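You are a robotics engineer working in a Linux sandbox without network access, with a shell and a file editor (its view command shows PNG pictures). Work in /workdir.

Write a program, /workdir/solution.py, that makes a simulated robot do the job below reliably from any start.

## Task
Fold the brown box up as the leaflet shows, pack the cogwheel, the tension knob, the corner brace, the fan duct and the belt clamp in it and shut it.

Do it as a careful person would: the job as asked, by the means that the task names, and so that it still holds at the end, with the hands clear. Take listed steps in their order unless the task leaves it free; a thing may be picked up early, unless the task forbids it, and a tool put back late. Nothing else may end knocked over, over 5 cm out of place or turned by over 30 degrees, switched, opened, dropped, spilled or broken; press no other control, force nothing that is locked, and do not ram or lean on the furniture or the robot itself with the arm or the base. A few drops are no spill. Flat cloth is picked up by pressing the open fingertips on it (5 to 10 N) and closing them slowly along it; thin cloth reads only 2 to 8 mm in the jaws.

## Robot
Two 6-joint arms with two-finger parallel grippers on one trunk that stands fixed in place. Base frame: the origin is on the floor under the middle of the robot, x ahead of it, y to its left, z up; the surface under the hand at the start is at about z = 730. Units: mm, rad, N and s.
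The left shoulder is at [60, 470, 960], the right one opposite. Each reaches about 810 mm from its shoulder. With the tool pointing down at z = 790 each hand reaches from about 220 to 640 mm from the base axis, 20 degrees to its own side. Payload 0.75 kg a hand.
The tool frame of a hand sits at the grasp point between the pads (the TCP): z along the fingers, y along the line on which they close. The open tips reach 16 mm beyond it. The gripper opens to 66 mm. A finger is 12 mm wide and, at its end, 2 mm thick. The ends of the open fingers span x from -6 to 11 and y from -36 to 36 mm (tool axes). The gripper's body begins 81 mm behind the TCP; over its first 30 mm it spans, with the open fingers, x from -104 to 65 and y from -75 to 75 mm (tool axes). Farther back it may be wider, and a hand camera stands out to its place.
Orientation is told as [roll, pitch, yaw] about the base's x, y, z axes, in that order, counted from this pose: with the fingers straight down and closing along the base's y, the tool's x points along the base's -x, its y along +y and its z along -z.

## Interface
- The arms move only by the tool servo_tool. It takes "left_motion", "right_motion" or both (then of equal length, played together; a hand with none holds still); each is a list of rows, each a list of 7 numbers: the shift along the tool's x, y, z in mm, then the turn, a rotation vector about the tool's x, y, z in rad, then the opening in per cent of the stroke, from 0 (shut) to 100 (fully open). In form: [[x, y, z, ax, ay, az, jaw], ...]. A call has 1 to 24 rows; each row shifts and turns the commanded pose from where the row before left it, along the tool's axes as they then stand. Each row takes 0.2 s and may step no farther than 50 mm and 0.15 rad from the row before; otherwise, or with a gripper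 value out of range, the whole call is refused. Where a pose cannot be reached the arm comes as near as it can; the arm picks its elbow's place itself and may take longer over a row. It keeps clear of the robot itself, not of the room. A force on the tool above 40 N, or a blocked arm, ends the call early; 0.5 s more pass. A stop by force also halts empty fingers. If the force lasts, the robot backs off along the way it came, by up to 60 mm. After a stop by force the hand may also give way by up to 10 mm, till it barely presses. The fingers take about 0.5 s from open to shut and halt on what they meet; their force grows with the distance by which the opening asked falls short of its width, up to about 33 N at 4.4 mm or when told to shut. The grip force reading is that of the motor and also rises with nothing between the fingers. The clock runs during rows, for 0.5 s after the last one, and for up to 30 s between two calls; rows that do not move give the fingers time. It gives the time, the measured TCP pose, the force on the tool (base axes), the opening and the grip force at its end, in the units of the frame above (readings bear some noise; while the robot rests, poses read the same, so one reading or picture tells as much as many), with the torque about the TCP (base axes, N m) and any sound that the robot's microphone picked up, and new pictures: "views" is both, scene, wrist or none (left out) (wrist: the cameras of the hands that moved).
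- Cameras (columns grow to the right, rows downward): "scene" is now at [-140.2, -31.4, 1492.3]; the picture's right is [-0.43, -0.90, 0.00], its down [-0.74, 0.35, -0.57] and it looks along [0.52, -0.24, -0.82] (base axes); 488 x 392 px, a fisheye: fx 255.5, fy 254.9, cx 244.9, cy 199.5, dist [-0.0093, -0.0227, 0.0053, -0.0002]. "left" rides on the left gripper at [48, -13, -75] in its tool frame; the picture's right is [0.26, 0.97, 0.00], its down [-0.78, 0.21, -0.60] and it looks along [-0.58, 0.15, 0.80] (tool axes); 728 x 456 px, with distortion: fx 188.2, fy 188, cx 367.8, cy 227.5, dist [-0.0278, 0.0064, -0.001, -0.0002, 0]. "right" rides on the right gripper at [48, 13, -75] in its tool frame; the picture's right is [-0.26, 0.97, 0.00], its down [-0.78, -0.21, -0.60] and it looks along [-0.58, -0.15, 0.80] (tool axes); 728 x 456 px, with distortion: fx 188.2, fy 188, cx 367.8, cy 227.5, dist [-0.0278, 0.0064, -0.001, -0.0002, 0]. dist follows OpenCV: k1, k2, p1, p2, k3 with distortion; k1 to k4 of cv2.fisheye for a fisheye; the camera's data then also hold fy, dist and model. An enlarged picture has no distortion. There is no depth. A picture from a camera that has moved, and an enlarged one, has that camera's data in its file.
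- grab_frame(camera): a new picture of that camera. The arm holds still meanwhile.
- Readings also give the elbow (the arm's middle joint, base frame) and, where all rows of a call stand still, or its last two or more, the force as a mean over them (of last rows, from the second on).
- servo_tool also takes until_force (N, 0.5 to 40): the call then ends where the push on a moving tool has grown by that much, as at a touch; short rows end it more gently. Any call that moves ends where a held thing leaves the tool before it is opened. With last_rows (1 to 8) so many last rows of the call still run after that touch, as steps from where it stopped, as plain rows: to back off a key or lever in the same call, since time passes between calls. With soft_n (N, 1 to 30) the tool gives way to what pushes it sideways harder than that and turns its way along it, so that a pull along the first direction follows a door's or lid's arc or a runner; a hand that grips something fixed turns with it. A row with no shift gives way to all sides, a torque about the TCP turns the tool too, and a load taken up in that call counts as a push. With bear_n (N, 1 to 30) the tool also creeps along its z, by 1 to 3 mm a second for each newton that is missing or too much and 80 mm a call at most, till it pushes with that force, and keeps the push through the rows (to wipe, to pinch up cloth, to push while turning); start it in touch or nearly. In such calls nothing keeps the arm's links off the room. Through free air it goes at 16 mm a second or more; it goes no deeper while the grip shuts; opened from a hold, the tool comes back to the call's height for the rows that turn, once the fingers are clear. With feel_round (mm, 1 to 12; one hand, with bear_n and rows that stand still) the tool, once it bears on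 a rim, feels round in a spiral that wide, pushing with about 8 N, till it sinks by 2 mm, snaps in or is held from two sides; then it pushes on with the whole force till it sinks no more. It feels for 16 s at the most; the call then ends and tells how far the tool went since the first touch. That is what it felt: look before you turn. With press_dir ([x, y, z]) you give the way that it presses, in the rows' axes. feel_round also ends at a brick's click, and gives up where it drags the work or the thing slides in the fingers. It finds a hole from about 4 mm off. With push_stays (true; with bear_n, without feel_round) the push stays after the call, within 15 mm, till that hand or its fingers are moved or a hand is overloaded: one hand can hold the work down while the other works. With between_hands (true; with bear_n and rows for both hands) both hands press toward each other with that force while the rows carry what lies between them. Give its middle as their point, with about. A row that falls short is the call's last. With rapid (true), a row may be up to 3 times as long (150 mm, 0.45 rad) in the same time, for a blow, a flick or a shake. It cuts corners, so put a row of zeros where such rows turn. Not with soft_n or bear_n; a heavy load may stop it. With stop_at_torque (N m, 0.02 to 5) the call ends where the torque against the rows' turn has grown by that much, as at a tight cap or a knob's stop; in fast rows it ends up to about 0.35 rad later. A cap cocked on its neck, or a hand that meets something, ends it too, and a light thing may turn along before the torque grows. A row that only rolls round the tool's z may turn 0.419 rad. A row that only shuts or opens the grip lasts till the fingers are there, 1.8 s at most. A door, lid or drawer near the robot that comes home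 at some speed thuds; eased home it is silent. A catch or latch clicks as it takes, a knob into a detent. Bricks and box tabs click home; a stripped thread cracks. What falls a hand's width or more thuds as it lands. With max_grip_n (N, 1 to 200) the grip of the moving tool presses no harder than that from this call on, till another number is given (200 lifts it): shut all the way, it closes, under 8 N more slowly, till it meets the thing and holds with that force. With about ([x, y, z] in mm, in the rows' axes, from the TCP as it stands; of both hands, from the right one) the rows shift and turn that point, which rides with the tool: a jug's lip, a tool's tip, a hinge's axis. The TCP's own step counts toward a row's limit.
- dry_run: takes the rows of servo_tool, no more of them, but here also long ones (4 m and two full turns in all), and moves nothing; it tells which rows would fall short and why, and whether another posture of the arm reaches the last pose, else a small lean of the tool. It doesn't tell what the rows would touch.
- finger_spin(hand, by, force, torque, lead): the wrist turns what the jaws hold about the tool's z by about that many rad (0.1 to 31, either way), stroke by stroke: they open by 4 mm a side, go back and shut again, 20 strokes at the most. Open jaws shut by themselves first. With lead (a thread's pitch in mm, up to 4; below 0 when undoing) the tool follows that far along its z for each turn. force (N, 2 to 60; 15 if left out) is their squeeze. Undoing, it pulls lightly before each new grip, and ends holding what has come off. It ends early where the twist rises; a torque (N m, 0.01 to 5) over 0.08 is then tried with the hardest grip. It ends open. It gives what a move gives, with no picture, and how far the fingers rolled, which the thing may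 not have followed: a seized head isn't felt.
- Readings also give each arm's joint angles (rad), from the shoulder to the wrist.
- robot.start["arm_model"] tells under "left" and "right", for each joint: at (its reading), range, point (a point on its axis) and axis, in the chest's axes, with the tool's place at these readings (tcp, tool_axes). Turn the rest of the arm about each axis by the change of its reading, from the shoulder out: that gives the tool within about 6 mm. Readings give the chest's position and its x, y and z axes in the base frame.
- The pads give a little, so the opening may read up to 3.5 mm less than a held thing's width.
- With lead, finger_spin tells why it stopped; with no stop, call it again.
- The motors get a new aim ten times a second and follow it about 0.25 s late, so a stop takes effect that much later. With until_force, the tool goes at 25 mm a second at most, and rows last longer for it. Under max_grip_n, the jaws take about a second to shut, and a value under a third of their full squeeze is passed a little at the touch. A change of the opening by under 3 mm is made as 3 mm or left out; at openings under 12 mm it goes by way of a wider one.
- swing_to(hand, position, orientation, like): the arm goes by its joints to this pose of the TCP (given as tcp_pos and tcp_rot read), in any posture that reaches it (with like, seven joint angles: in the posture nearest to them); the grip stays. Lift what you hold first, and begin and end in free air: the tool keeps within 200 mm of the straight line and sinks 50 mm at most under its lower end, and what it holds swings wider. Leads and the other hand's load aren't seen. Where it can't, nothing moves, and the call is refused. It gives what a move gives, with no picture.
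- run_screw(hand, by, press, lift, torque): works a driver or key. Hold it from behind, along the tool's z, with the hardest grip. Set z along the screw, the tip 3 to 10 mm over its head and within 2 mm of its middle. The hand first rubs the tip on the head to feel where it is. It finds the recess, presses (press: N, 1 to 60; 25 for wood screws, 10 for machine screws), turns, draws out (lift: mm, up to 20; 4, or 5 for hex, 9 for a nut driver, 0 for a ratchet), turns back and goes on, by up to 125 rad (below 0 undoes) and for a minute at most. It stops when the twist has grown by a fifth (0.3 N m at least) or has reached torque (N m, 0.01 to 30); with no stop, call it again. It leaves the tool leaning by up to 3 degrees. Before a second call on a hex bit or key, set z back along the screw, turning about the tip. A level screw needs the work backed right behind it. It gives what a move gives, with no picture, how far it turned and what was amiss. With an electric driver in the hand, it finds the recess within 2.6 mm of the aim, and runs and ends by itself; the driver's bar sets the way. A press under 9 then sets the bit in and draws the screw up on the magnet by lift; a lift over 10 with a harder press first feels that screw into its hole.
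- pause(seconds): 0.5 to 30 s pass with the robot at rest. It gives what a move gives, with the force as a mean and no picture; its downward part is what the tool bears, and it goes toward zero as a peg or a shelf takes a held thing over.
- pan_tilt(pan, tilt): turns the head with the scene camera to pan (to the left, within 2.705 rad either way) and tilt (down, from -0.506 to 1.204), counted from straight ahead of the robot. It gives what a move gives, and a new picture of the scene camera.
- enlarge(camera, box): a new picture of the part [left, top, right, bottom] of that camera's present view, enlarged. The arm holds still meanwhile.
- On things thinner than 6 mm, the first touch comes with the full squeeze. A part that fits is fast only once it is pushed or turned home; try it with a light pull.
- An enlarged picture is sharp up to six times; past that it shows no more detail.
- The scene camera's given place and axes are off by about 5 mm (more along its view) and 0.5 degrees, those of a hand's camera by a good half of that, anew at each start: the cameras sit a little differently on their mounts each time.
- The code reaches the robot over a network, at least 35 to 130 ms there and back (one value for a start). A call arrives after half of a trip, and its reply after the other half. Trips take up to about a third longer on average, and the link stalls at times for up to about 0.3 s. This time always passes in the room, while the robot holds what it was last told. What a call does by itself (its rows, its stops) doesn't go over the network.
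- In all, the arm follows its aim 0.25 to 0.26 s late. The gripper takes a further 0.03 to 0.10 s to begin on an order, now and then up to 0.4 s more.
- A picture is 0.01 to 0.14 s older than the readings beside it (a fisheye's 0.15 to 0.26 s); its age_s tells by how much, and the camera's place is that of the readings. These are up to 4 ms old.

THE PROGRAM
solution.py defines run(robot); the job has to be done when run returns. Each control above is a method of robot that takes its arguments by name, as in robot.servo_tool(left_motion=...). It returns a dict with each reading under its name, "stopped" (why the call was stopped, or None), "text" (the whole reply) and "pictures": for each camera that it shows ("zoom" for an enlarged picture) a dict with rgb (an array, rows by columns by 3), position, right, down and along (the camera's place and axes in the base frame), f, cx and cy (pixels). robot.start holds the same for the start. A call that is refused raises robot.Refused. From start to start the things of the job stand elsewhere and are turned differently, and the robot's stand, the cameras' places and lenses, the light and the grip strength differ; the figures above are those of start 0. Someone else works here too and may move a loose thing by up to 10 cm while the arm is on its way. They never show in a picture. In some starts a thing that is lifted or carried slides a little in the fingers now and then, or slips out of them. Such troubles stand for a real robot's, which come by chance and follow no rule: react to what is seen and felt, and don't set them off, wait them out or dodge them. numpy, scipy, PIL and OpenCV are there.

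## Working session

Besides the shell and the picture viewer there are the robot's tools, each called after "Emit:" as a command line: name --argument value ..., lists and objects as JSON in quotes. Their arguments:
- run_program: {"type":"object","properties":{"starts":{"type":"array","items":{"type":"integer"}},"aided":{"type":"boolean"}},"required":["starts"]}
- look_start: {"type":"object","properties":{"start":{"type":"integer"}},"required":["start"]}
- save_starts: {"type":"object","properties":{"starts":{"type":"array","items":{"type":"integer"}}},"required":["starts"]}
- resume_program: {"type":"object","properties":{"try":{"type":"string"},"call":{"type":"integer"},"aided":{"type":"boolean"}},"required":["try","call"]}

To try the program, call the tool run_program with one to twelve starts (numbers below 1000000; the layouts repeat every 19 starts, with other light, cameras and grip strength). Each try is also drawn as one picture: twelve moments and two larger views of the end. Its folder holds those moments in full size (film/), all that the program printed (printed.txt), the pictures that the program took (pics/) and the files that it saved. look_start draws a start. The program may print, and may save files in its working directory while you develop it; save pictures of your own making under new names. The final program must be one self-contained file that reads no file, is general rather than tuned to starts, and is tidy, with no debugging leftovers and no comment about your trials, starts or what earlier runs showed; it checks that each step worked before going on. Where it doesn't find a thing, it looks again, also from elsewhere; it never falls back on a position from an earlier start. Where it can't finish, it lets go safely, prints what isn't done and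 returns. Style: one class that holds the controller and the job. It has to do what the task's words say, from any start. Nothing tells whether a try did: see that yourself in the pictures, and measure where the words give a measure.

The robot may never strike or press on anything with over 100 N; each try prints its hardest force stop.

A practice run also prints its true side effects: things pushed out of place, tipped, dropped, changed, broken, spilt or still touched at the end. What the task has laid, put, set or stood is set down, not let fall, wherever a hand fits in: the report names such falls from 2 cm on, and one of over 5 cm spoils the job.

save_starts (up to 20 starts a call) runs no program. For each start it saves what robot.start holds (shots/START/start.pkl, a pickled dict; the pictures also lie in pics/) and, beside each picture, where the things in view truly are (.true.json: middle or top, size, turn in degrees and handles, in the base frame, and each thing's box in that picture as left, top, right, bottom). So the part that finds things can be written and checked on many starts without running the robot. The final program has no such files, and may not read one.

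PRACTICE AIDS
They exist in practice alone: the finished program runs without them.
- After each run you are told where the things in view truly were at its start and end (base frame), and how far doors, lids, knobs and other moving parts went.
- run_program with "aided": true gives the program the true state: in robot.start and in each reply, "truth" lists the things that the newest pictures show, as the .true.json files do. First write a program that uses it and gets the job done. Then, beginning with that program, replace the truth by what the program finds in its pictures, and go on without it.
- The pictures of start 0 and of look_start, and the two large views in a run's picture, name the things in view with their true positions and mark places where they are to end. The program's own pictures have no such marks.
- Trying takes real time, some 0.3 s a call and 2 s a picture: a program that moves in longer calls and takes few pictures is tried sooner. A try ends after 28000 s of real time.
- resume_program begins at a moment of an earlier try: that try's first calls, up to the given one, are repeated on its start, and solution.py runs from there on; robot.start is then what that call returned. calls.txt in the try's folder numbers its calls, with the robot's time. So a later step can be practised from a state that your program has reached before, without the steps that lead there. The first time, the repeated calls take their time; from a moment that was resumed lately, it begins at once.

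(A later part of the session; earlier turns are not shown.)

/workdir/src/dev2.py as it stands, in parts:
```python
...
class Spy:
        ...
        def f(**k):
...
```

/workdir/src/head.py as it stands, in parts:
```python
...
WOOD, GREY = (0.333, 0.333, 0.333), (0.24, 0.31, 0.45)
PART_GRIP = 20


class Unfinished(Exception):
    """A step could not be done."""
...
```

```bash
cd /workdir; cat src/fold.py src/roll.py
```

```text
    # ---- folding

    def angle(self, name):
        """How far a crease is folded; for the inner wall, its double crease."""
        return self.angles[name] + (self.angles["top"] if name == "inner" else 0)

    def panel(self, name, **angles):
        """Where a panel of the flat blank now is."""
        return self.box @ panel_frames({**self.angles, **angles})[name]

    def crease(self, name):
        """A frame at the middle of a flap's crease: x toward its free edge when flat, z up."""
        out = np.cross(Z, vec(*PANELS[name][2], 0))
        return self.box @ frame(np.array([out, np.cross(Z, out), Z]).T, (*FLAPS[name][0], 0))

    @staticmethod
    def astride(crease, outer, lean, gap, style):
        """The pose with the fingers across a crease, the outer fingertip at (x, z), leaning inward."""
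        closing = vec(np.cos(lean), 0, np.sin(lean))
        return crease @ tool_pose(vec(outer[0], 0, outer[1]) - closing * gap / 2, np.cross(Y, closing), closing, style)

    def lever(self, name, most, firmly):
        """Raises a low flap: one fingertip holds the blank down while the other lifts the flap by its edge."""
        hand, length, start = "right", FLAPS[name][1], self.angle(name)
        force, grip = (22, 16) if firmly else (17, 13)
        crease = self.crease(name) @ frame(p=(-3, 0, 0))
        inner = vec(-min(60 - length, 20), CARD)
        reach = underside(length, start) - inner
        overlap = reach[1] + reach[0] * CARD / np.hypot(*reach)

        def lean(angle):
            reach = underside(length, angle) - inner
            return np.arctan2(reach[1], reach[0]) - np.arcsin(overlap / np.hypot(*reach))

        def at(angle, style):
            gap = np.sqrt(((underside(length, angle) - inner) ** 2).sum() - overlap ** 2)
            return self.astride(crease, inner + gap * vec(np.cos(lean(angle)), np.sin(lean(angle))), lean(angle), gap, style), gap

        end = max(a for a in np.linspace(start, most, 60) if lean(a) < 32 * DEG)
        style = self.easiest(hand, lambda style: [frame(p=12 * crease[:3, 0]) @ at(start, style)[0]]
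                             + [at(a, style)[0] for a in np.linspace(start, end, 3)], wrist=0.2)
        gap = at(start, style)[1]

        def outside(x, z):
            return self.astride(crease, (inner[0] + gap + x, z), -0.1, gap, style), gap

        self.travel(hand, *outside(9, 60))
        self.move(hand, [outside(9, 6)], rest=1)
        self.move(hand, [outside(9, -0.5)], 20, rest=1)
        crease = raised(crease, np.clip(self.pose(hand)[2, 3] - outside(9, 0)[0][2, 3], -1, 3))
        self.move(hand, [outside(9, 0.6), outside(0, 0.3)], 25, rest=1)
        T = raised(at(start, style)[0], -0.5)
        self.move(hand, [(T, gap), (T, gap), (T, gap, -5 * Z), (T, gap, -17 * Z)], 25, rest=2)
        press = -(force + np.clip(22 - self.now[hand + "_wrist_force"][2], 0, 10)) * Z - 2 * crease[:3, 0]
        self.move(hand, [at(start, style) + (press,)])
        self.play({hand: [(self.aim[hand], max(gap - 12, 0), press)] * 3}, grip=grip)
        # the jaws need time to take up the slack as the outer fingertip leaves the table
        way = [at(start + (end - start) * s ** 3, style) for s in np.linspace(0.15, 1, 44)]
        self.move(hand, [(T, max(gap - 12, 0), press) for T, gap in way], 40, grip=grip)
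        self.now = self.robot.pause(seconds=5)
        self.move(hand, [(at(end, style)[0], self.now[hand + "_width"], press / 4)], rest=1, grip=3)
        self.back_off(hand)

    def draw(self, name):
        """Draws the blank outward with a fingertip against the slope of a raised flap."""
        crease = self.crease(name)
        style = self.easiest("right", lambda style: [self.astride(crease, (x, 5), 0, 0, style) for x in (0, 50)])
        low, far = (self.astride(crease, (x, CARD + 1), 0, 0, style) for x in (0, 50))
        self.travel("right", raised(low, 60), 0)
        self.move("right", [(raised(low, 8), 0)], 100)
        self.move("right", [(low, 0), (low, 0, -2 * Z), (far, 0, -2 * Z), (raised(far, 50), 0)], 40)

    def scoop(self, name, style):
        """Closes the fingers on a raised flap and so sets it upright; tells how far from the crease the tips are."""
        hand, length, start, crease = "right", FLAPS[name][1], self.angle(name), self.crease(name)
        bite = min(underside(length, start)[1] - 4.5, 16)

        def at(angle, before=0, beyond=0):
            edge = underside(length, angle)
            height = edge[1] - bite
            inner = (height - CARD / 2) / np.tan(angle) - CARD / 2 / np.sin(angle)
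            gap = max(edge[0] - inner, CARD) + before + beyond
            return self.astride(crease, (max(edge[0], inner + CARD) + beyond, height), 0, gap, style), gap

        T, gap = at(start, 9, 7)
        self.travel(hand, raised(T, 55), gap)
        self.move(hand, [(T, gap)], 80, rest=1)
        self.move(hand, [(at(a)[0], (at(a)[1] - 6) * (at(a)[1] > 19), -np.interp(a / DEG, (40, 60), (0, 4)) * Z)
                         for a in np.linspace(start, np.pi / 2, 8)], 25, rest=2)
        return length - bite

    def tip_over(self, name, style, radius, peak):
        """Bends a pinched flap over to `peak`, holds it till it has set, and lets go of it upright."""
        hand, crease, steep = "right", self.crease(name), 133 * DEG

        def at(angle, push=5):
            lean = min(angle, steep) - np.pi / 2
            gap = CARD + 10 * np.tan(angle - np.pi / 2 - lean)
            return self.astride(crease, underside(radius, angle), lean, gap, style), 0, -push * Z

        def reached():
            x, _, z = apply(np.linalg.inv(crease) @ self.pose(hand), (0, style[0] * self.now[hand + "_width"] / 2, TIP))
            return np.arctan2(z - CARD / 2, x) + np.arcsin(CARD / 2 / radius)

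        self.move(hand, [at(a) for a in np.linspace(np.pi / 2, min(peak, steep), 5)[1:]], 50, rest=1)
        if peak > steep:
            self.move(hand, [at(steep, 10)])
            push = 14
            for _ in range(4):
                self.move(hand, [at(peak, push)], 20, rest=2, grip=8)
                missing = (peak - reached()) / DEG
                if missing < 1.5 or push >= 28:
                    break
                push = min(push + 2 + 0.8 * missing, 28)
        self.now = self.robot.pause(seconds=14)
        self.move(hand, [at(a) for a in np.linspace(min(peak, steep), 95 * DEG, 4)], 50)
        T = at(95 * DEG)[0]
        self.move(hand, [(T, 18), (T, 18), (T @ frame(p=(0, 0, -40)), 18)], 80)

    def stand_up(self, name, peak):
        crease, length = self.crease(name), FLAPS[name][1]
        style = self.easiest("right", lambda style: [self.astride(crease, tip, lean * DEG, gap, style) for tip, lean, gap in (
            ((length + 3, 5), 0, 50), ((2, 22), 0, 3), ((-10, 20), 22, 3), ((-18, 15), 43, 5))])
        self.tip_over(name, style, self.scoop(name, style), peak)

    def turn_ear(self, name, peak):
        """Pinches an ear from above, turns it in to `peak`, holds it till it has set and lets go."""
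        hand, start, push = "right", self.angle(name), -6 * Z
        side, (_, y), axis, _ = PANELS[name]
        k = 1 if name[-1] == "+" else -1
        upright = self.angle(side) + np.clip(86 * DEG - self.angle(side), 0, 7 * DEG)

        def at(angle, style, bearing=0):
            T = self.panel(name, **{side: upright, name: angle}) @ tool_pose(vec(k * 116, y + axis[0] * 30, CARD / 2), -k * X, Z, style)
            return about(apply(T, Z * 8), self.box[:3, 0] * axis[0] * bearing * DEG) @ T

        def path(style):
            above = [at(a, style) @ frame(p=(0, 0, -45)) for a in (start, np.pi / 2)]
            return [above[0], *(at(a, style) for a in np.linspace(start, peak, 6)), above[1]]

        if min(self.strain_of(hand, path((flip, 0))) for flip in (1, -1)) > 2.5:
            peak = min(peak, start + 125 * DEG)                      # the wrist can't roll all the way at once
        style = self.easiest(hand, path)
        T = at(start, style)
        self.travel(hand, T @ frame(p=(0, 0, -45)), 26)
        self.move(hand, [(T, 26)], 80, rest=1)
        self.move(hand, [(T, 0), (T, 0), (T, 0), (T, 0, push)], 40)
        # a slight twist presses the box's other end on the table, so that it doesn't turn along
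        self.move(hand, [(at(a, style, 5), 0, push) for a in np.linspace(start, peak, 9)], 50, rest=1)
        self.now = self.robot.pause(seconds=14)
        self.move(hand, [(at(a, style), 0, push) for a in np.linspace(peak, 92 * DEG, 4)[1:]], 60)
        T = at(92 * DEG, style)
        self.move(hand, [(T, 0), (T, 18), (T, 18), (T @ frame(p=(0, 0, -40)), 18)], 80)

    def shift(self, goal):
        """Slides the box to `goal` by its far side wall."""
        hand, push = "right", -3 * Z

        def at(s, style, x=86.5):
            return blend(self.box, goal, s) @ tool_pose(vec(x, 0, 27), -Z, X, style)

        style = self.easiest(hand, lambda style: [at(s, style) for s in (0, 0.5, 1)])
        T, end = at(0, style), at(1, style)
        self.travel(hand, raised(at(0, style, 92), 60), 50)
        self.move(hand, [(at(0, style, 92), 50)], 80, rest=1)
        self.move(hand, [(T, 24), (T, 0), (T, 0), (T, 0), (T, 0, push)], 40)
        self.move(hand, [(at(s, style), 0, push) for s in np.linspace(0, 1, 5)[1:]], 60, rest=1)
        self.box = goal
        self.move(hand, [(end, 30), (end, 30), (raised(end, 60), 30)], 100)

    def in_box(self, y, z, lean, style=(1, 0), x=0):
        """A pose over the box, closing across it and leaning toward its front."""
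        return self.box @ tool_pose(vec(x, y, z), vec(0, -np.sin(lean), -np.cos(lean)), X, style)

    def pin(self, hand, T, gap, force):
        """Sets the fingertips down at T and leaves them pressing."""
        self.travel(hand, raised(T, 70), gap)
        self.move(hand, [(raised(T, 8), gap)], 100)
        self.move(hand, [(T, gap), (T, gap, -force * Z)], 30, rest=3)

    def unpin(self, hand):
        T = self.pose_at(hand, self.aim[hand])
        self.move(hand, [(T, None), (T @ frame(p=-70 * Z), None)], 100)

    def press(self, y, z, force):
        """Presses on the box from above with both fingertips, wide apart."""
        style = self.easiest("right", lambda style: [self.in_box(y, z + up, 0, style) for up in (0, 70)], tilts=(0, 10, -10, 20, -20))
        self.pin("right", self.in_box(y, z, 0, style), 60, force)
        self.unpin("right")

    def front_crease(self):
        return self.box @ frame(np.array([Y, -X, Z]).T, (0, 81.5, 0))

    @staticmethod
    def on_inner(front, fold, y):
        """(x, z) from the front crease of a point on the inner wall's outer face."""
        return apply(panel_frames(front_angles(front, fold))["inner"], (0, y, 0))[1:] - (81.5, 0)

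    def lift_front(self):
        """Gets a finger under the raised edge of the inner wall and bends the front wall up with it."""
        hand, crease, gap = "left", self.front_crease(), 56
        edge = self.on_inner(self.angle("front"), self.angle("inner"), 176)
        arc = [self.on_inner(a * DEG, 22 * DEG, 156) for a in np.linspace(25, 92, 8)]
        style = self.easiest(hand, lambda style: [self.astride(crease, tip, -40 * DEG, gap, style) for tip in (edge, arc[4], arc[-1])])

        def at(tip):
            return self.astride(crease, tip, -40 * DEG, gap, style), gap

        self.pin("right", self.in_box(-40, CARD, -0.5), 8, 24)
        self.travel(hand, *at((edge[0] + 15, 60)))
        self.move(hand, [at((edge[0] + 10, 8))], rest=1)
        self.move(hand, [at((edge[0] + 8, 1.5)) + (-3 * Z,), at((edge[0] - 0.8 * edge[1] - 2, 1.5))], 25, rest=1)
        self.move(hand, [at((edge[0] - 17, max(22, edge[1] + 5)))], 30)
        self.move(hand, [at(tip) for tip in arc if tip[1] > edge[1]], 40)
        self.now = self.robot.pause(seconds=4)
        self.move(hand, [at(arc[5]), at(arc[3]), at((90, 70)), at((100, 120))], 60)
        self.unpin("right")

    def follow(self, hand, waypoints):
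        """Goes through [(pose, gap, push), ...] against a resistance, aiming the farther ahead the more the tool trails."""
        ahead = np.zeros(3)
        for T, gap, push in waypoints:
            for _ in range(3):
                self.move(hand, [(frame(p=ahead) @ T, gap, push)], 30, rest=1)
                missing = apply(T - self.pose(hand), Z * TIP)
                ahead = np.clip(ahead + 0.7 * missing, -9, 9)
                if np.linalg.norm(missing) < 3:
                    break
        return ahead

    def over_front(self, outer, lean, gap, force=0, slant=0):
        """A waypoint with the left fingers across the front wall, the outer tip at (x, z), pushing down and inward."""
        crease = self.front_crease() @ frame(p=-57 * Y)
        push = -force * (np.cos(slant * DEG) * Z + np.sin(slant * DEG) * crease[:3, 0])
        return self.astride(crease, outer, lean * DEG, gap, (1, 0)), gap, push

    def outer_tip(self):
        return apply(np.linalg.inv(self.front_crease()) @ self.pose("left"), (0, self.now["left_width"] / 2, TIP))[::2]

    def hold_side(self, push):
        """Holds the far side upright with the right hand, which keeps the box in place and stops the front wall."""
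        side = self.in_box(-38, 24, -35 * DEG, x=86.5)
        self.travel("right", raised(side, 60), 40)
        self.move("right", [(side, 40)], 80, rest=1)
        self.move("right", [(side, 0), (side, 0), (side, 0), (side, 0, self.box[:3, :3] @ push)], 40)

    def leave_side(self):
        side = self.pose_at("right", self.aim["right"])
        self.move("right", [(side, 0), (side, 30), (side, 30), (side @ frame(p=-110 * Z), 30)], 100)

    def bend_top(self):
        """Sets the front wall upright and bends the inner wall in over its top.

        The fingertip bears close to the double crease, so that the first crease folds even if it is the stiffer one."""
        start, fold, gap = self.angle("front"), self.angle("inner"), 50
        way = [self.on_inner(a, fold, 143) for a in (start - 16 * DEG, *np.linspace(start, np.pi / 2, 4))]
        self.hold_side(vec(0, 6, -18))
        self.travel("left", *self.over_front(way[0] + (15, 45), -35, gap)[:2])
        self.move("left", [self.over_front(way[0], -35, gap)], 80)
        self.move("left", [self.over_front(tip, -35, gap) for tip in way[1:]], 40, rest=1)
        force, swept = 9, -np.inf
        for _ in range(24):
            tip = self.outer_tip()
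            last, swept, radius = swept, np.arctan2(-tip[0], tip[1] - 46.5) / DEG, np.hypot(tip[0], tip[1] - 46.5)
            force += np.interp(swept - last, (3, 12, 25), (2.5, 0, -1.5))
            if swept > 106 or force > 33:
                break
            slant = np.clip(75 - swept - 3 * (radius - 17), 5, 50)
            self.move("left", [self.over_front(tip, np.interp(swept, (20, 100), (-35, 5)), gap, force, slant)], 30, rest=1)
        self.now = self.robot.pause(seconds=8)
        self.move("left", [self.over_front(tip, lean, gap) for tip, lean in (
            (tip, 0), ((-9, 62), -15), ((15, 68), -35), ((35, 77), -35), ((45, 125), -35))], 50)
        self.leave_side()

    def sweep_inner(self):
        """Sweeps the inner wall down with the inner fingertip; tells how far below its aim the hand had to be sent."""
        start, fold = self.angle("front"), self.angle("inner")

        def at(front, fold, force=0):
            y = np.interp(fold / DEG, (100, 150), (155, 168))
            tip = self.on_inner(front, fold, y) + (2 * max(np.cos(fold), 0), 0)
            outer = self.on_inner(front, 0, 126.6)[0] + np.interp(fold / DEG, (120, 150), (12, 7))
            lean = np.interp((front + fold) / DEG, (90, 180, 244), (-35, -15, -3))
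            gap = np.clip((outer - tip[0]) / np.cos(lean * DEG), 14, 62)
            return self.over_front(tip + gap * vec(np.cos(lean * DEG), np.sin(lean * DEG)), lean, gap,
                                   force * 27 / (y - 128), max(90 - fold / DEG, 0))

        first, gap, _ = at(start - 16 * DEG, fold)
        self.travel("left", frame(p=15 * self.box[:3, 1] + 45 * Z) @ first, gap)
        self.move("left", [(first, gap)], 80)
        self.move("left", [at(a, fold) for a in np.linspace(start, np.pi / 2, 4)], 40)
        return self.follow("left", [at(np.pi / 2, b, 8.5) for b in np.linspace(fold, 152 * DEG, 7)[1:]])[2]

    def squeeze_inner(self, lower):
        """Squeezes the inner wall against the front wall; where its tabs jam on the floor, with a deeper hold."""
        for force in (0, 12, 16, 20):
            with suppress(Stopped):
                if force:
                    self.move("left", [self.over_front((3, 5), 0, 34, force)], 25, rest=3)
                z, push = (self.outer_tip()[1], 4) if force else (13 + lower, 6)
                self.move("left", [(self.over_front((1.5, z), 0, 10)[0], 0, -push * Z)], 25, rest=4)
            if self.now["left_width"] < 11:
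                T = self.over_front((1.5, min(self.outer_tip()[1], 13)), 0, 10)[0]
                self.move("left", [(T, 0, -19 * Z)], 40, rest=2, grip=11)
                return
        raise Stopped("the inner wall does not close")

    def seat_tabs(self):
        """Rocks the pinch inward, so that the inner fingertip drags the inner wall down till its tabs click home."""
        inner = self.outer_tip() - (9, 0)
        T, gap, _ = self.over_front(inner + (9, 0), 0, 9)
        for lean in (6, 12, 18, 22):
            across = vec(np.cos(lean * DEG), np.sin(lean * DEG))
            wider = across @ (9, 48 - inner[1])
            rocked = self.over_front(inner + wider * across, lean, wider)[0]
            if self.clicks < 2 and self.joints_for("left", rocked) is not None:
                T, gap = rocked, wider
                self.move("left", [(T, 0, -23 * Z)], 12, rest=4)
        self.move("left", [(T, gap + 12, -8 * Z)], 20, rest=2)

    def roll_front(self):
        """Rolls the inner wall down with the left hand and gets its tabs into their slots."""
        self.hold_side(vec(0, 0, -10))
        try:
            self.squeeze_inner(self.sweep_inner())
            self.leave_side()
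            self.seat_tabs()
        finally:                                                     # the fingers open wide, as the inner wall may spring up
            z = self.outer_tip()[1]
            self.move("left", [self.over_front((8, z + up), 0, STROKE) for up in (4, 70)], 60)
```

```bash
cd /workdir; cat src/lid.py src/job.py src/dev2.py; cat mk.sh; cat src/x25.py; cat rp.py
```

```text
    def raise_back(self):
        """Swings the back wall and the lid up as one, by the far wing, while the left fingers hold the floor down."""
        hand, start, lid, slant = "right", self.angle("back"), self.angle("lid"), 55 * DEG

        def at(s):
            return (self.panel("lid", back=start + s * (95 * DEG - start), lid=lid - s * (15 * DEG + lid))
                    @ tool_pose(vec(82, -180, 16), vec(0, np.cos(slant), -np.sin(slant)), X, (-1, 0)))

        self.park(["right"])
        self.pin("left", self.in_box(5, CARD, 30 * DEG, (-1, 0), x=-48), 8, 22)
        self.travel(hand, at(0) @ frame(p=-55 * Z), 30)
        self.move(hand, [(at(0), 30), (at(0), 0)], 80, rest=3)
        self.move(hand, [(at(s), 0) for s in np.linspace(0, 1, 9)[1:]], 60)
        self.now = self.robot.pause(seconds=10)
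        self.move(hand, [(at(0.8), 0), (at(0.6), 0), (at(0.6), 30), (at(0.6), 30), (at(0.6) @ frame(p=-55 * Z), 30)], 80)
        self.unpin("left")

    def clasp(self, front, rear):
        """The pose and the gap that put the two fingertips at these (y, z) over the box's middle line."""
        closing = vec(0, *(front - rear))
        return self.box @ tool_pose(vec(0, *(front + rear) / 2), np.cross(closing, X), closing), np.linalg.norm(closing)

    def lower_lid(self):
        """Pushes the back wall up from low down and strokes the lid over till its flap hangs above the front wall."""
        def behind(tip, gap=50):
            return self.in_box(*tip, -40 * DEG), gap

        def stroke(angle, lean=40, gap=14, roll=0):
            tip = on_lid(90 * DEG, angle * DEG, -183)
            T, gap = self.clasp(tip, tip - gap * vec(np.cos(lean * DEG), np.sin(lean * DEG)))
            return T @ frame(turn(Z * roll * DEG)), gap, self.box[:3, :3] @ vec(0, np.cos(angle * DEG), -np.sin(angle * DEG)) * 3

        edge = on_lid(self.angle("back"), self.angle("lid"), -279)
        if edge[0] < -127 and edge[1] < 165:                         # so low an edge would catch under the hand's camera
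            path = [edge + (-25, -48), edge + (13, -40), (max(edge[0] + 25, -160), 128), (-85, 122), (-88, 62), (-138, 28)]
        else:
            path = [(min(edge[0], -127) - 55, 10), (-150, 10), (-134, 31)]
        self.travel("right", *behind((path[0][0] - 10, 190)))
        self.move("right", [behind((path[0][0] - 10, path[0][1]))], 100)
        self.move("right", [behind(tip) for tip in path + [(-119, 47), (-100, 56), (-86, 60)]], 45, rest=2)
        self.move("right", [behind((-86, 60), 14), stroke(12, roll=90), stroke(28, roll=90), stroke(32),
                            stroke(43, 37, 65), stroke(56, 35, 65)], 35, rest=1)

    def lid_slope(self):
        """By how many degrees the lid under the right fingertip is still open."""
        _, y, z = apply(np.linalg.inv(self.box) @ self.pose("right"), (0, self.now["right_width"] / 2, TIP))
        return np.arctan2(z - 48.5, y + 84.5) / DEG

    def tuck_flap(self):
        """Bends the flap in with the left fingertips and takes it down inside the front wall.

        One right fingertip keeps the lid down meanwhile and the other backs the back wall."""
        forward, back = self.box[:3, 1], 87 * DEG

        def hold(slope, *push):
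            return self.clasp(on_lid(back, np.pi - back - slope * DEG, -184), vec(-84.5, 33)) + push

        def bend(slope, flap, push=np.zeros(3), clear=0):
            angles = {"back": back, "lid": np.pi - back - slope * DEG, "flap": flap * DEG}
            _, y, z = apply(panel_frames(angles)["flap"], (0, -301, -clear))
            return self.in_box(y + 6, z - 5, 40 * DEG, (-1, 0)), 50, push

        self.move("right", [hold(28, -3 * Z), hold(22, -4 * Z)], 25, rest=2)
        slope, flap = self.lid_slope(), min(self.angle("flap") / DEG, 65)
        self.move("left", [bend(slope, flap, clear=25)], 80)
        self.move("left", [bend(slope, flap), bend(slope, 65)], 40)
        self.follow("left", [bend(slope, 88, -4 * forward)])
        self.move("right", [hold(22, 5 * forward - 5 * Z)])
        ahead = frame(p=self.follow("left", [bend(slope, 103, -7 * forward)]))
        down = [bend(s, 104, -7 * forward - f * Z) for s, f in ((16, 2), (10, 5))]
        with suppress(Stopped):                                      # the left fingertips end on the front wall's top
            self.play({"left": self.track("left", [(ahead @ T, gap, push) for T, gap, push in down], 18),
                       "right": self.track("right", [hold(16, 5 * forward - 7 * Z), hold(9, 4 * forward - 9 * Z)], 12)})
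        self.move("right", [hold(7, -9 * Z)], rest=2)
        self.unpin("left")
        self.move("right", [hold(5, -8 * Z)], 20, rest=2)

    def close_lid(self):
        self.park(["right"])
        self.pin("left", self.in_box(77, 50, 40 * DEG, (-1, 0)), 50, 20)
        self.lower_lid()
        self.unpin("left")
        self.tuck_flap()
        if self.lid_slope() > 10:                                    # the flap or a wing stands on a wall
            self.unpin("right")
            return
        self.pin("left", self.in_box(55, 50, 40 * DEG, (-1, 0)), 50, 3)
        self.now = self.robot.pause(seconds=20)
        self.unpin("right")
        self.unpin("left")

    # ---- the job

    def away_from(self, pose):
        """How far the ends of the box are from where they would be at that pose."""
        return np.linalg.norm(apply(self.box - pose, [(0, 130, 0), (0, -215, 0)]), axis=1).max()

    def bring_to(self, spot, name):
        """Slides the box to the spot unless it stands there, and looks at the named panel."""
        goal = on_table(spot[0] + self.leeway, spot[1])
        for _ in range(10):
            view = self.glance(name)
            if self.away_from(goal) < 22:
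                if self.examine(view, name):
                    return
            elif not self.clear_way(goal):
                self.attempt(self.shift, goal)
        raise Unfinished("the box could not be slid to where the arms reach it")

    def raise_flap(self, name, spot, peak, enough):
        """Folds a flap upright: levers it till the fingers can take it, then bends it over so that it stays."""
        bends = starts = 0
        for _ in range(28):
            if spot:
                self.bring_to(spot, name)
            else:
                self.look(name)
            if self.angle(name) > (enough - 4 * max(bends - 1, 0)) * DEG:
                return
            if not spot and 11 * DEG < self.angle(name) < 60 * DEG and apply(self.box, (0, -55, 0))[0] < 280:
                self.attempt(self.draw, name)                        # levering shoves the blank toward the table's edge
            elif self.angle(name) < 27 * DEG:
                flat = self.angle(name) < 7 * DEG                    # after a slip, every other try is firmer
                self.attempt(self.lever, name, 75 * DEG, flat and starts % 2 == 1)
                starts += flat
            else:
                self.attempt(self.stand_up, name, min(peak + 5 * bends, 145 if "side" in name else 160) * DEG)
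                bends += 1
        raise Unfinished(f"the {name} panel is not folded")

    def fold_ear(self, name):
        turns = 0
        for _ in range(10):
            self.bring_to(EAR_SPOT, name)
            if self.angle(name) > (80 - 3 * np.clip(turns - 1, 0, 4)) * DEG:
                return
            turns += self.attempt(self.turn_ear, name, min(154 + 3 * turns, 160) * DEG)
        raise Unfinished(f"the {name} panel is not folded")

    def fold_front(self):
        """Raises the front wall, rolls the inner wall over the ears and presses its tabs home."""
        presses = starts = 0
        for _ in range(28):
            spot = FRONT_SPOT if self.angle("front") > 33 * DEG else INNER_SPOT
            self.bring_to(spot, "inner")
            front, fold = self.angle("front") / DEG, self.angle("inner") / DEG
            if front > 78 and fold > 140:
                if self.clicks >= 2 and presses or presses >= 3:
                    return
                self.attempt(self.press, 77, 49, 28)
                presses += 1
            elif front > 33 and spot == INNER_SPOT:
                continue
            elif front > 33 and fold < 48:
                self.attempt(self.bend_top)
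            elif front > 33:
                self.clicks = presses = 0
                self.attempt(self.roll_front)
            elif self.on_inner(front * DEG, fold * DEG, 176)[1] > 4.5:
                self.attempt(self.lift_front)
                self.angles["front"] = 50 * DEG
            else:
                self.attempt(self.lever, "inner", 44 * DEG, starts % 3 == 2)
                starts += 1
        raise Unfinished("the front wall is not folded")

    def fold_back(self):
        for _ in range(5):
            self.bring_to(BACK_SPOT, "back")
            if self.angle("back") > 26 * DEG:
                return
            self.attempt(self.raise_back)
        raise Unfinished("the back wall is not raised")

    def shut(self):
        """Shuts the lid, till it hides the parts and lies level."""
        for _ in range(10):
            if len(self.seen_inside(self.glance("lid"))) > 1:
                self.angles["lid"] = min(self.angles["lid"], 130 * DEG - self.angles["back"])
                self.bring_to(PACKING_SPOT, "open lid")
            else:
                self.look("lid")
            fold = (self.angle("back") + self.angle("lid")) / DEG
            if fold > 175:
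                return
            if fold > 168:
                self.attempt(self.press, 50, 49, 8)
            else:
                self.attempt(self.close_lid)
        raise Unfinished("the lid is not shut")

    def steps(self):
        return [("finding the box", self.prepare),
                ("clearing the box's way", lambda: self.clear_way(on_table(*NEAR_EDGE_SPOT))),
                ("the far side", lambda: self.raise_flap("side+", None, 145, 78)),
                ("the near side", lambda: self.raise_flap("side-", NEAR_EDGE_SPOT, 145, 78)),
                ("the front ears", lambda: [self.fold_ear("front ear" + s) for s in "+-"]),
                ("the back ears", lambda: [self.fold_ear("back ear" + s) for s in "+-"]),
                ("the front wall", self.fold_front),
                ("the far wing", lambda: self.raise_flap("wing+", WING_SPOT, 152, 87)),
                ("the near wing", lambda: self.raise_flap("wing-", NEAR_EDGE_SPOT, 155, 87)),
                ("the tuck flap", lambda: self.raise_flap("flap", NEAR_EDGE_SPOT, 124, 62)),
                ("the back wall", self.fold_back),
                ("packing", self.pack),
                ("shutting the lid", self.shut),
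                ("taking the hands away", self.park)]

    def run(self):
        """Takes the steps in their order; one that is cut short begins again with a look."""
        steps = self.steps()
        for k, (_, step) in enumerate(steps):
            self.leeway = 0
            try:
                if not any(self.attempt(step) for _ in range(3)):
                    raise Unfinished("the arms were stopped again and again")
            except Unfinished as reason:
                print(f"Not done, as {reason}: {', '.join(name for name, _ in steps[k:])}.")
                self.attempt(self.park)
                return
        print("The box is folded, packed and shut.")

import pickle, os, time, sys, traceback
np.set_printoptions(precision=1, suppress=True, linewidth=220)
TN={'left side':'side+','right side':'side-','left front ear':'front ear+','right front ear':'front ear-','left back ear':'back ear+','right back ear':'back ear-','front wall':'front','wall top':'top','inner wall':'inner','back wall':'back','lid':'lid','left lid wing':'wing+','right lid wing':'wing-','lid flap':'flap'}
TRUST=False; TRACE=False; CHUNK=6; ZMAX=300; FULL=0; OFF=np.zeros(2)
sys.stdout=open('log.txt','w',buffering=1)
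class Spy:
    def __init__(s,robot,n0=0): s.r=robot; s.start=robot.start; s.Refused=robot.Refused; s.n=n0; s.truth={}; s.note(robot.start)
    def note(s,r):
        s.fresh={t['name']:t for t in (r.get('truth') or [])}; s.truth.update(s.fresh)
    def __getattr__(s,name):
        def f(**k):
            try: r=getattr(s.r,name)(**k)
            except s.Refused as e: s.n+=1; print('   !! refused',s.n,name,e); raise
            s.n+=1; s.note(r)
            if r.get('stopped'): print('   !!',s.n,name,r['stopped'][:110])
            elif name=='servo_tool':
                extra=[l[:150] for l in r['text'].split('\n') if not l.startswith(('stops so far','clock','left_','right_','chest','head','left joints','right joints'))]
                if extra: print('   ::',s.n,extra)
            return r
        return f
def tbox(tr):
    b=tr['brown box']; return on_table(*(b['centre'][:2]+OFF),np.radians((b['yaw']+360)%360-180))
def tangles(tr):
    A={TN[k[10:]]:v['now']*DEG for k,v in tr.items() if k[10:] in TN}
    if 'lid' in A and 'brown box' in tr and tr['brown box lid']['centre'][2]>740:
        c=apply(np.linalg.inv(tbox(tr)),np.array(tr['brown box lid']['centre'])+(*OFF,0)); l=A['lid']
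        A['back']=np.arctan2(c[2]-1.5,-c[1]-81.5)-np.arctan2(76*np.sin(l),45.5+76*np.cos(l))
    return A
def bstr(B): return f"({B[0,3]:.0f},{B[1,3]:.0f},{rotvec(B[:3,:3])[2]/DEG:.1f})"
AG=[]; _agreement=agreement
def agreement(sight,box,angles,least=0.05):
    r=_agreement(sight,box,angles,least)
    if least==0.05: AG.append(r)
    return r
class Dev(BoxPacker):
    busy=False; QUIET=(); LIMIT=999
    def __init__(s,robot): super().__init__(Spy(robot))
    def save(s,tag):
        d={k:v for k,v in s.__dict__.items() if k not in('robot','LIMIT','QUIET','busy')}; d['_n']=s.robot.n; d['_truth']=s.robot.truth
        d['now']={k:v for k,v in s.now.items() if k!='pictures'}; d['plain']={c:{**p,'rgb':np.zeros(p['rgb'].shape[:2]+(0,))} for c,p in s.plain.items()}
        pickle.dump(d,open(f'st_{tag}.pkl','wb'))
    @classmethod
    def load(c,robot,run,tag):
        d=pickle.load(open(f'/workdir/runs/{run}/st_{tag}.pkl','rb')); s=c.__new__(c); s.robot=Spy(robot,d.pop('_n')); s.robot.truth={**d.pop('_truth'),**s.robot.truth}; s.stowed={}; s.leeway=0; s.missed=[]; s.__dict__.update(d)
        if os.path.exists(f'/workdir/runs/{run}/st_k1.pkl'): d=pickle.load(open(f'/workdir/runs/{run}/st_k1.pkl','rb')); s.off=d['box'][:2,3]-d['_truth']['brown box']['centre'][:2]
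        OFF[:]=getattr(s,'off',0); s.unsure=set(HANDS); return s
    def keep(s,tag,v,**more):
        more['off']=OFF.copy()
        pic=dict(v[0]); f=f'p{s.robot.n:04d}_{tag}'; cv2.imwrite(f+'.png',pic.pop('rgb')[:,:,::-1])
        pickle.dump(dict(view=(pic,v[1]),truth=dict(s.robot.truth),fresh=list(s.robot.fresh),box=s.box,angles=dict(s.angles),**more),open(f+'.pkl','wb'))
    def locate(s,v,name,reach,most):
        if reach<100: s.keep('S_'+name,v)
        r=super().locate(v,name,reach,most); d=np.linalg.norm((r[1]-s.box)[:2,3])
        if r[0]<0.8 or d>35: print(f'   ?? locate {s.robot.n} q {r[0]:.2f} moved {d:.0f} {bstr(r[1])}')
        return r
    def view(s,cam,pts):
        v=super().view(cam,pts); s.lastview=None
        if cam!='scene' and sys._getframe(1).f_code.co_name in('examine','look_inside'): s.keep('W_'+sys._getframe(1).f_locals.get('name','inside'),v)
        return v
    def examine(s,v,name):
        AG.clear(); ok=super().examine(v,name); s.agreements=list(AG); tr=s.robot.truth; ks={'inner':('front','top','inner'),'lid':('back','lid'),'back':('back','lid'),'base':()}.get(name,(name,))
        t=f"{s.robot.n} t{s.now['clock']:.0f} {name} {bstr(s.box)} {[round(s.angles[k]/DEG) for k in ks]}"
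        if 'brown box' in tr:
            E=np.linalg.inv(tbox(tr))@s.box; T=[round(tangles(tr).get(k,0)/DEG) for k in ks]
            if any(abs(a-s.angles[k]/DEG)>3.5 for a,k in zip(T,ks)): t+=f'true{T}'
            if np.linalg.norm(E[:2,3])>3 or abs(rotvec(E[:3,:3])[2])>1.2*DEG: t+=f' err{bstr(E)}'
        if min(s.agreements)<0.6: t+=f' q {[round(100*float(a)) for a in s.agreements]}'
        print(t.replace(', ',',')); return ok
    def find_part(s,name,view,grid,colours):
        r=super().find_part(name,view,grid,colours); t=s.robot.truth.get(name)
        if len(grid)<400:
            s.keep('P_'+name,view); print(f"      {name}: ", 'none' if not r else bstr(r[0])+(' block' if r[1] is not PARTS[name][2] else ''), (t['centre'][:2]+OFF,t['yaw'],t['tilt']) if t else '')
        elif name=='cogwheel': s.keep('V',view)
        return r
    def attempt(s,step,*a):
        s.save(str(s.robot.n)); nm=step.__name__+' '+' '.join(x if isinstance(x,str) else x.__name__ for x in a if isinstance(x,str) or callable(x))
        if step.__name__=='lever' and a[2]: nm=nm+' FIRM'
        if step.__name__=='carry': nm+=f' tilt {np.arccos(-a[2][2,2])/DEG:.0f} w {a[3]:.0f} from {bstr(s.parts[a[0]][0])} to {a[4][:3,3]}'
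        def told(*a):
            try: step(*a)
            except Stopped as e: f=[f for f in traceback.extract_tb(e.__traceback__) if f.name not in ('told','with_floor_held','with_front_held','<lambda>','stand_up')][0]; print('   STOP',f.name,f.line[:60],'' if 'stopped' in str(e) or len(str(e))>90 else e); raise
        s.LIMIT-=1
        if s.LIMIT<0: raise Unfinished('limit')
        print('   >',s.robot.n,nm); s.busy=step.__name__ not in s.QUIET; r=super().attempt(told,*a); s.busy=False; return r
    def play(s,tracks,grip=200,**o):
        if not TRACE or not s.busy: return super().play(tracks,grip,**o)
        n=max(map(len,tracks.values())); low=all(s.pose_at(h,t[-1][0])[2,3]<TABLE+ZMAX for h,t in tracks.items()) and sys._getframe(1).f_code.co_name!='travel' and sys._getframe(2).f_code.co_name not in('pin','back_off','park')
        k=max(1,round(n/CHUNK)) if low else 1
        for i in range(k):
            try: super().play({h:t[i*n//k:(i+1)*n//k] for h,t in tracks.items()},grip,**o,**({'views':'scene'} if low else {}))
            finally:
                for h in tracks if low else ():
                    B=tbox(s.robot.truth); T=np.linalg.inv(B)@s.pose(h); w=s.now[h+'_width']/2; A=tangles(s.robot.truth); r=lambda v:','.join(f'{x:.0f}' for x in v)
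                    a,b=apply(T,[0,w,TIP]),apply(T,[0,-w,TIP]); tips=f'{r(a[1:])}' if abs(a[0]-b[0])>abs(a[1]-b[1]) and not FULL else f'{r(a[1-FULL:])}|{r(b[1-FULL:])}'
                    print(f"     {s.robot.n}{h[0]} {tips} w{2*w:.0f} F{r((B[:3,:3].T@np.array(s.now[h+'_wrist_force']))[1-FULL:])} {bstr(B) if bstr(B)!=getattr(s,'lastB','') else ''}",r(A.get(k,0)/DEG for k in TRACE)); s.lastB=bstr(B)
    def go(s,first=0,last=99):
        try: s.go2(first,last); return True
        except Exception as e: print('FAILED',repr(e),[f'{f.name}:{f.line[:50]}' for f in traceback.extract_tb(e.__traceback__)][-3:])
    def step(s,f):
        def told():
            try: f()
            except (Stopped,s.robot.Refused) as e: print('   STEP STOPPED',repr(e)[:80],[f.name for f in traceback.extract_tb(e.__traceback__)]); raise
        if not any(BoxPacker.attempt(s,told) for _ in range(3)): raise Unfinished('stopped')
    def go2(s,first,last):
        for k,(n,f) in enumerate(s.steps()):
            if first<=k<=last:
                s.leeway=0; s.save(f'k{k}'); print(f'== {k} {n} (call {s.robot.n})'); s.step(f)
                if k==0 and 'brown box' in s.robot.truth: s.off=OFF[:]=(s.box-tbox(s.robot.truth))[:2,3]; print('off',OFF,bstr(s.box))
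        s.robot.grab_frame(camera='scene'); print('END',f'cpu {time.process_time():.0f}',{k:round(v/DEG) for k,v in tangles(s.robot.truth).items()})
#!/bin/bash
# usage: mk.sh SECONDS file... -> solution.py with a hard wall-clock watchdog
T=$1; shift
{ echo "import faulthandler; faulthandler.dump_traceback_later($T, exit=True)"; for f in "$@"; do cat src/$f; echo; done; } > solution.py
python3 -m py_compile solution.py && date
def run(robot):
    Dev(robot).go()
"""offline helpers on recorded pictures of a run"""
import json,cv2,numpy as np,sys,glob,os,pickle
src=''.join(open(f'/workdir/src/{n}.py').read()+'\n' for n in 'head match ctl see look find parts fold roll lid job'.split())
exec(src)
np.set_printoptions(precision=2,suppress=True,linewidth=200)
def pic(run,name):
    d=json.load(open(f'/workdir/runs/{run}/pics/{name}.json')); d['rgb']=cv2.imread(f'/workdir/runs/{run}/pics/{name}.png')[:,:,::-1].copy(); return d
def bare():
    s=BoxPacker.__new__(BoxPacker); s.rng=np.random.default_rng(0); s.box=np.eye(4); s.angles=dict.fromkeys(PANELS,0.0); s.scene_error=np.eye(4)
    s.parts={}; s.stowed={}; s.others=np.zeros((0,3)); s.clutter=np.zeros((0,3)); return s
def bstr(B): return f"({B[0,3]:.0f},{B[1,3]:.0f},{rotvec(B[:3,:3])[2]/DEG:.1f})"
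START=pickle.load(open('/workdir/shots/0/start.pkl','rb'))
IN_TOOL=BoxPacker(type('R',(),{'start':START})).in_tool
def set_joints(s,hand,p):
    T=camera_pose(p)@np.linalg.inv(IN_TOOL[hand]); q=solve_joints(hand,T,vec(0,0,0,0,1,0))
    if q is not None: s.now[hand+'_joint angles']=np.insert(q,2,0)
    return q
def names(run): return [os.path.basename(f)[:-4] for f in sorted(glob.glob(f'/workdir/runs/{run}/pics/*.png'),key=lambda f:int(os.path.basename(f).split('_')[0]))]
def calibrated(run,fresh=False):
    f=f'/workdir/runs/{run}/cal2.pkl'; s=bare(); s.now={}; s.in_tool=IN_TOOL; s.errors={h:np.zeros(18) for h in HANDS}
    if os.path.exists(f) and not fresh: s.errors,s.scene_error,s.box=pickle.load(open(f,'rb')); return s
    N=names(run); p=pic(run,'004_zoom'); s.view=lambda *a:(p,camera_pose(p)); sf=s.find_blank(); views=[]
    for n in N[N.index('004_zoom')+1:]:
        hand=n.split('_')[1]
        if hand not in HANDS: break
        p=pic(run,n); set_joints(s,hand,p); it=s.camera_in_tool(hand,p); fit=s.place_camera(p,s.hand_camera(hand,it),vec(7,7,5,.04,.04,.04))
        if fit: views.append((hand,s.joints(hand),it,np.linalg.inv(s.box)@fit[0],fit[1])); s.adjust(views,sf)
    s.nviews=[sum(v[0]==h for v in views) for h in HANDS]
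    pickle.dump((s.errors,s.scene_error,s.box),open(f,'wb')); del s.view; return s
def view(s,run,n,hand=None):
    p=pic(run,n if isinstance(n,str) else f'{n:03d}_zoom')
    if p['position'][2]>1400: return p,s.scene_error@camera_pose(p)
    if hand is None:
        k=p['rgb'].shape; hand=[h for h in HANDS if set_joints(s,h,p) is not None][0]
    set_joints(s,hand,p); pose=s.hand_camera(hand,s.camera_in_tool(hand,p))
    for k in (1,-1): cv2.fillConvexPoly(p['rgb'],cv2.convexHull(np.int32(project(p,pose,apply(s.pose(hand),OPEN_FINGER*(1,k,1))))),0)
    return p,pose
PAL=np.uint8([(255,80,0),(0,0,255),(0,200,0),(0,140,255),(0,255,255),(120,160,190),(40,40,40)])
```

```bash
cd /workdir; grep -n "first\b" src/head.py src/ctl.py src/see.py src/look.py src/find.py src/parts.py src/fold.py src/roll.py src/lid.py src/job.py; grep -n "key=lambda" src/{head,match,ctl,see,look,find,parts,fold,roll,lid,job}.py; cat f3.py f7.py
```

```text
src/head.py:119:first = itemgetter(0)
src/head.py:236:    """The three creases of the front; unless told, the first crease takes the most of a fold over the wall's top."""
src/ctl.py:101:        for first in range(0, total, 24):
src/ctl.py:102:            self.now = self.robot.servo_tool(**{h + "_motion": r[first:first + 24] for h, r in rows.items()}, **options)
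src/ctl.py:198:        """Lets go of whatever the fingers hold and draws them out; if that fails, first away from the other hand."""
src/parts.py:69:        picks = sorted((pick for group in picks.values() for pick in sorted(group, key=first)[:4]), key=first)
src/parts.py:71:        for (cost, hand, grip, width, heading), (price, point), end in product(picks, sorted(spots, key=first), headings):
src/roll.py:101:        The fingertip bears close to the double crease, so that the first crease folds even if it is the stiffer one."""
src/roll.py:135:        first, gap, _ = at(start - 16 * DEG, fold)
src/roll.py:136:        self.travel("left", frame(p=15 * self.box[:3, 1] + 45 * Z) @ first, gap)
src/roll.py:137:        self.move("left", [(first, gap)], 80)
src/head.py:201:    return min(options, key=lambda q: abs(q[3] - like[3]) + abs(q[4] - like[4]))
src/match.py:51:    for _, spots, darkness in sorted(faces, key=lambda face: face[0]):
src/look.py:9:        cost, hand, T = min(options, key=lambda option: option[0])
src/look.py:29:                    fit = max(fit, self.locate(view, name, 130, 50), key=lambda fit: fit[0])
src/find.py:37:        fits.sort(key=lambda fit: -fit[0])
src/find.py:39:                             key=lambda fit: fit[0])
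src/find.py:46:        guesses.sort(key=lambda angles: -likeness(rough, self.box, angles))
src/find.py:48:        _, box, angles = max((self.polish(fine, self.box, angles, named, (2, 1)) for angles in guesses[:3]), key=lambda fit: fit[0])
src/parts.py:11:            return min(fits, key=lambda f: f[0])[1], PARTS[name][2]
src/parts.py:90:        x, y, heading, width = max(seen[1], key=lambda g: abs(seen[0][:3, :3] @ turn(Z * g[2] * DEG)[:, 0] @ wanted))
src/parts.py:146:            self.set_aside(min(in_way, key=lambda name: (len(self.misses(name)), -self.parts[name][0][1, 3])), zone)
src/parts.py:181:            name = min(loose, key=lambda name: (len(self.misses(name)), self.parts[name][0][1, 3]))
from rp import *
from plot import grid as G
ims=[]
for run,ns,nw,name,hand in (('094_start104',253,255,'corner brace','left'),('094_start108',969,971,'fan duct','left')):
    s=calibrated(run); print(run,bstr(s.box)); v=view(s,run,ns); grid=table_grid((130,-420),(780,460),1.0,0)
    part=s.find_part(name,v,grid,colour_map(v,grid))[0]; print('scene',bstr(part))
    for hand in HANDS:
        if set_joints(s,hand,pic(run,f'{nw:03d}_zoom')) is None: continue
        v=view(s,run,nw,hand); grid=table_grid(part[:2,3]-70,part[:2,3]+70,0.5,0); c=colour_map(v,grid,sheen=0.5); k=list(PARTS).index(name)
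        print(hand,'eye',v[1][:3,3],[(round(f[0],1),bstr(f[1])) for f in [fit_part(np.array(PARTS[name][1]),o,v) for o in blobs(c==k,grid,300)]])
        ims+=[sample(v[0]['rgb'],project(*v,grid))[:,:,::-1].copy(),PAL[c]]
cv2.imwrite('v/a.png',G(ims,4))
from rp import *
import rp
run='094_start106'; s=calibrated(run); N=names(run); print(N[-9:]); print(s.errors['right'][:6]/DEG,s.errors['left'][:6]/DEG)
base={'side-':89.7,'side+':89.8,'front ear+':89.6,'front ear-':89.6,'back ear+':90,'back ear-':90,'front':89.4,'top':94,'inner':85,'wing+':90,'wing-':92,'flap':70,'back':33,'lid':0}
from plot import grid as G
ims=[]
for a,b,box in ((N[-6],N[-5],(335,-10)),(N[-4],N[-3],(335,-10)),(N[-2],N[-1],(335,-10))):
    s.box=on_table(*box); s.angles.update({k:v*DEG for k,v in base.items()})
    v=view(s,run,a); fit=s.locate(v,'lid',50,7.5); print(a,'locate',round(fit[0],2),bstr(fit[1]),[round(fit[2][k]/DEG) for k in ('back','lid','flap')])
    _,s.box,s.angles=fit
    for h in HANDS:
        if set_joints(s,h,pic(run,b)) is None: continue
        w=view(s,run,b,h); 
        if h=='left' or 1:
            box0,ang0=s.box,s.angles; r=s.refine([v,w],'lid'); print('  ',h,r,bstr(s.box),[round(s.angles[k]/DEG) for k in ('back','lid','flap','wing+','wing-')]); s.box,s.angles=box0,ang0
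            ims.append(cv2.resize(w[0]['rgb'][:,:,::-1],None,fx=.6,fy=.6))
    ims.append(cv2.resize(v[0]['rgb'][:,:,::-1],None,fx=.6,fy=.6))
cv2.imwrite('v/a.png',G(ims,3))
```

```bash
cd /workdir; cp -r src old/src_ctx15
python3 - <<'E'
import re
def sub(f,a,b,n=1):
    t=open('src/'+f).read(); assert a in t,(f,a); open('src/'+f,'w').write(t.replace(a,b))
sub('head.py','first = itemgetter(0)\n\n\n','')
sub('head.py','PART_GRIP = 20\n','PART_GRIP = 20\n\nby_score = itemgetter(0)\n')
sub('parts.py','key=first','key=by_score')
sub('parts.py','key=lambda f: f[0]','key=by_score')
sub('match.py','key=lambda face: face[0]','key=by_score')
sub('look.py','key=lambda option: option[0]','key=by_score')
sub('look.py','key=lambda fit: fit[0]','key=by_score')
sub('find.py','fits.sort(key=lambda fit: -fit[0])','fits.sort(key=by_score, reverse=True)')
sub('find.py','key=lambda fit: fit[0]','key=by_score')
sub('dev2.py',"'lid':('back','lid'),","'lid':('back','lid','flap'),'open lid':('back','lid','flap'),")
E
./mkfinal.sh; python3 -m pyflakes solution.py 2>&1 | head; timeout 300 python3 f3.py
```

```text
1708 solution.py
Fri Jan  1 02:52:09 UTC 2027
python3.13: No module named pyflakes
094_start104 (384,-223,16.3)
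scene (540,11,14.0)
right eye [444.07   0.8  877.43] [(np.float64(0.4), '(539,11,16.0)')]
094_start108 (320,-257,-2.3)
scene (604,94,-98.0)
left eye [518.25  91.21 887.02] [(np.float64(0.3), '(602,99,-90.0)')]
```

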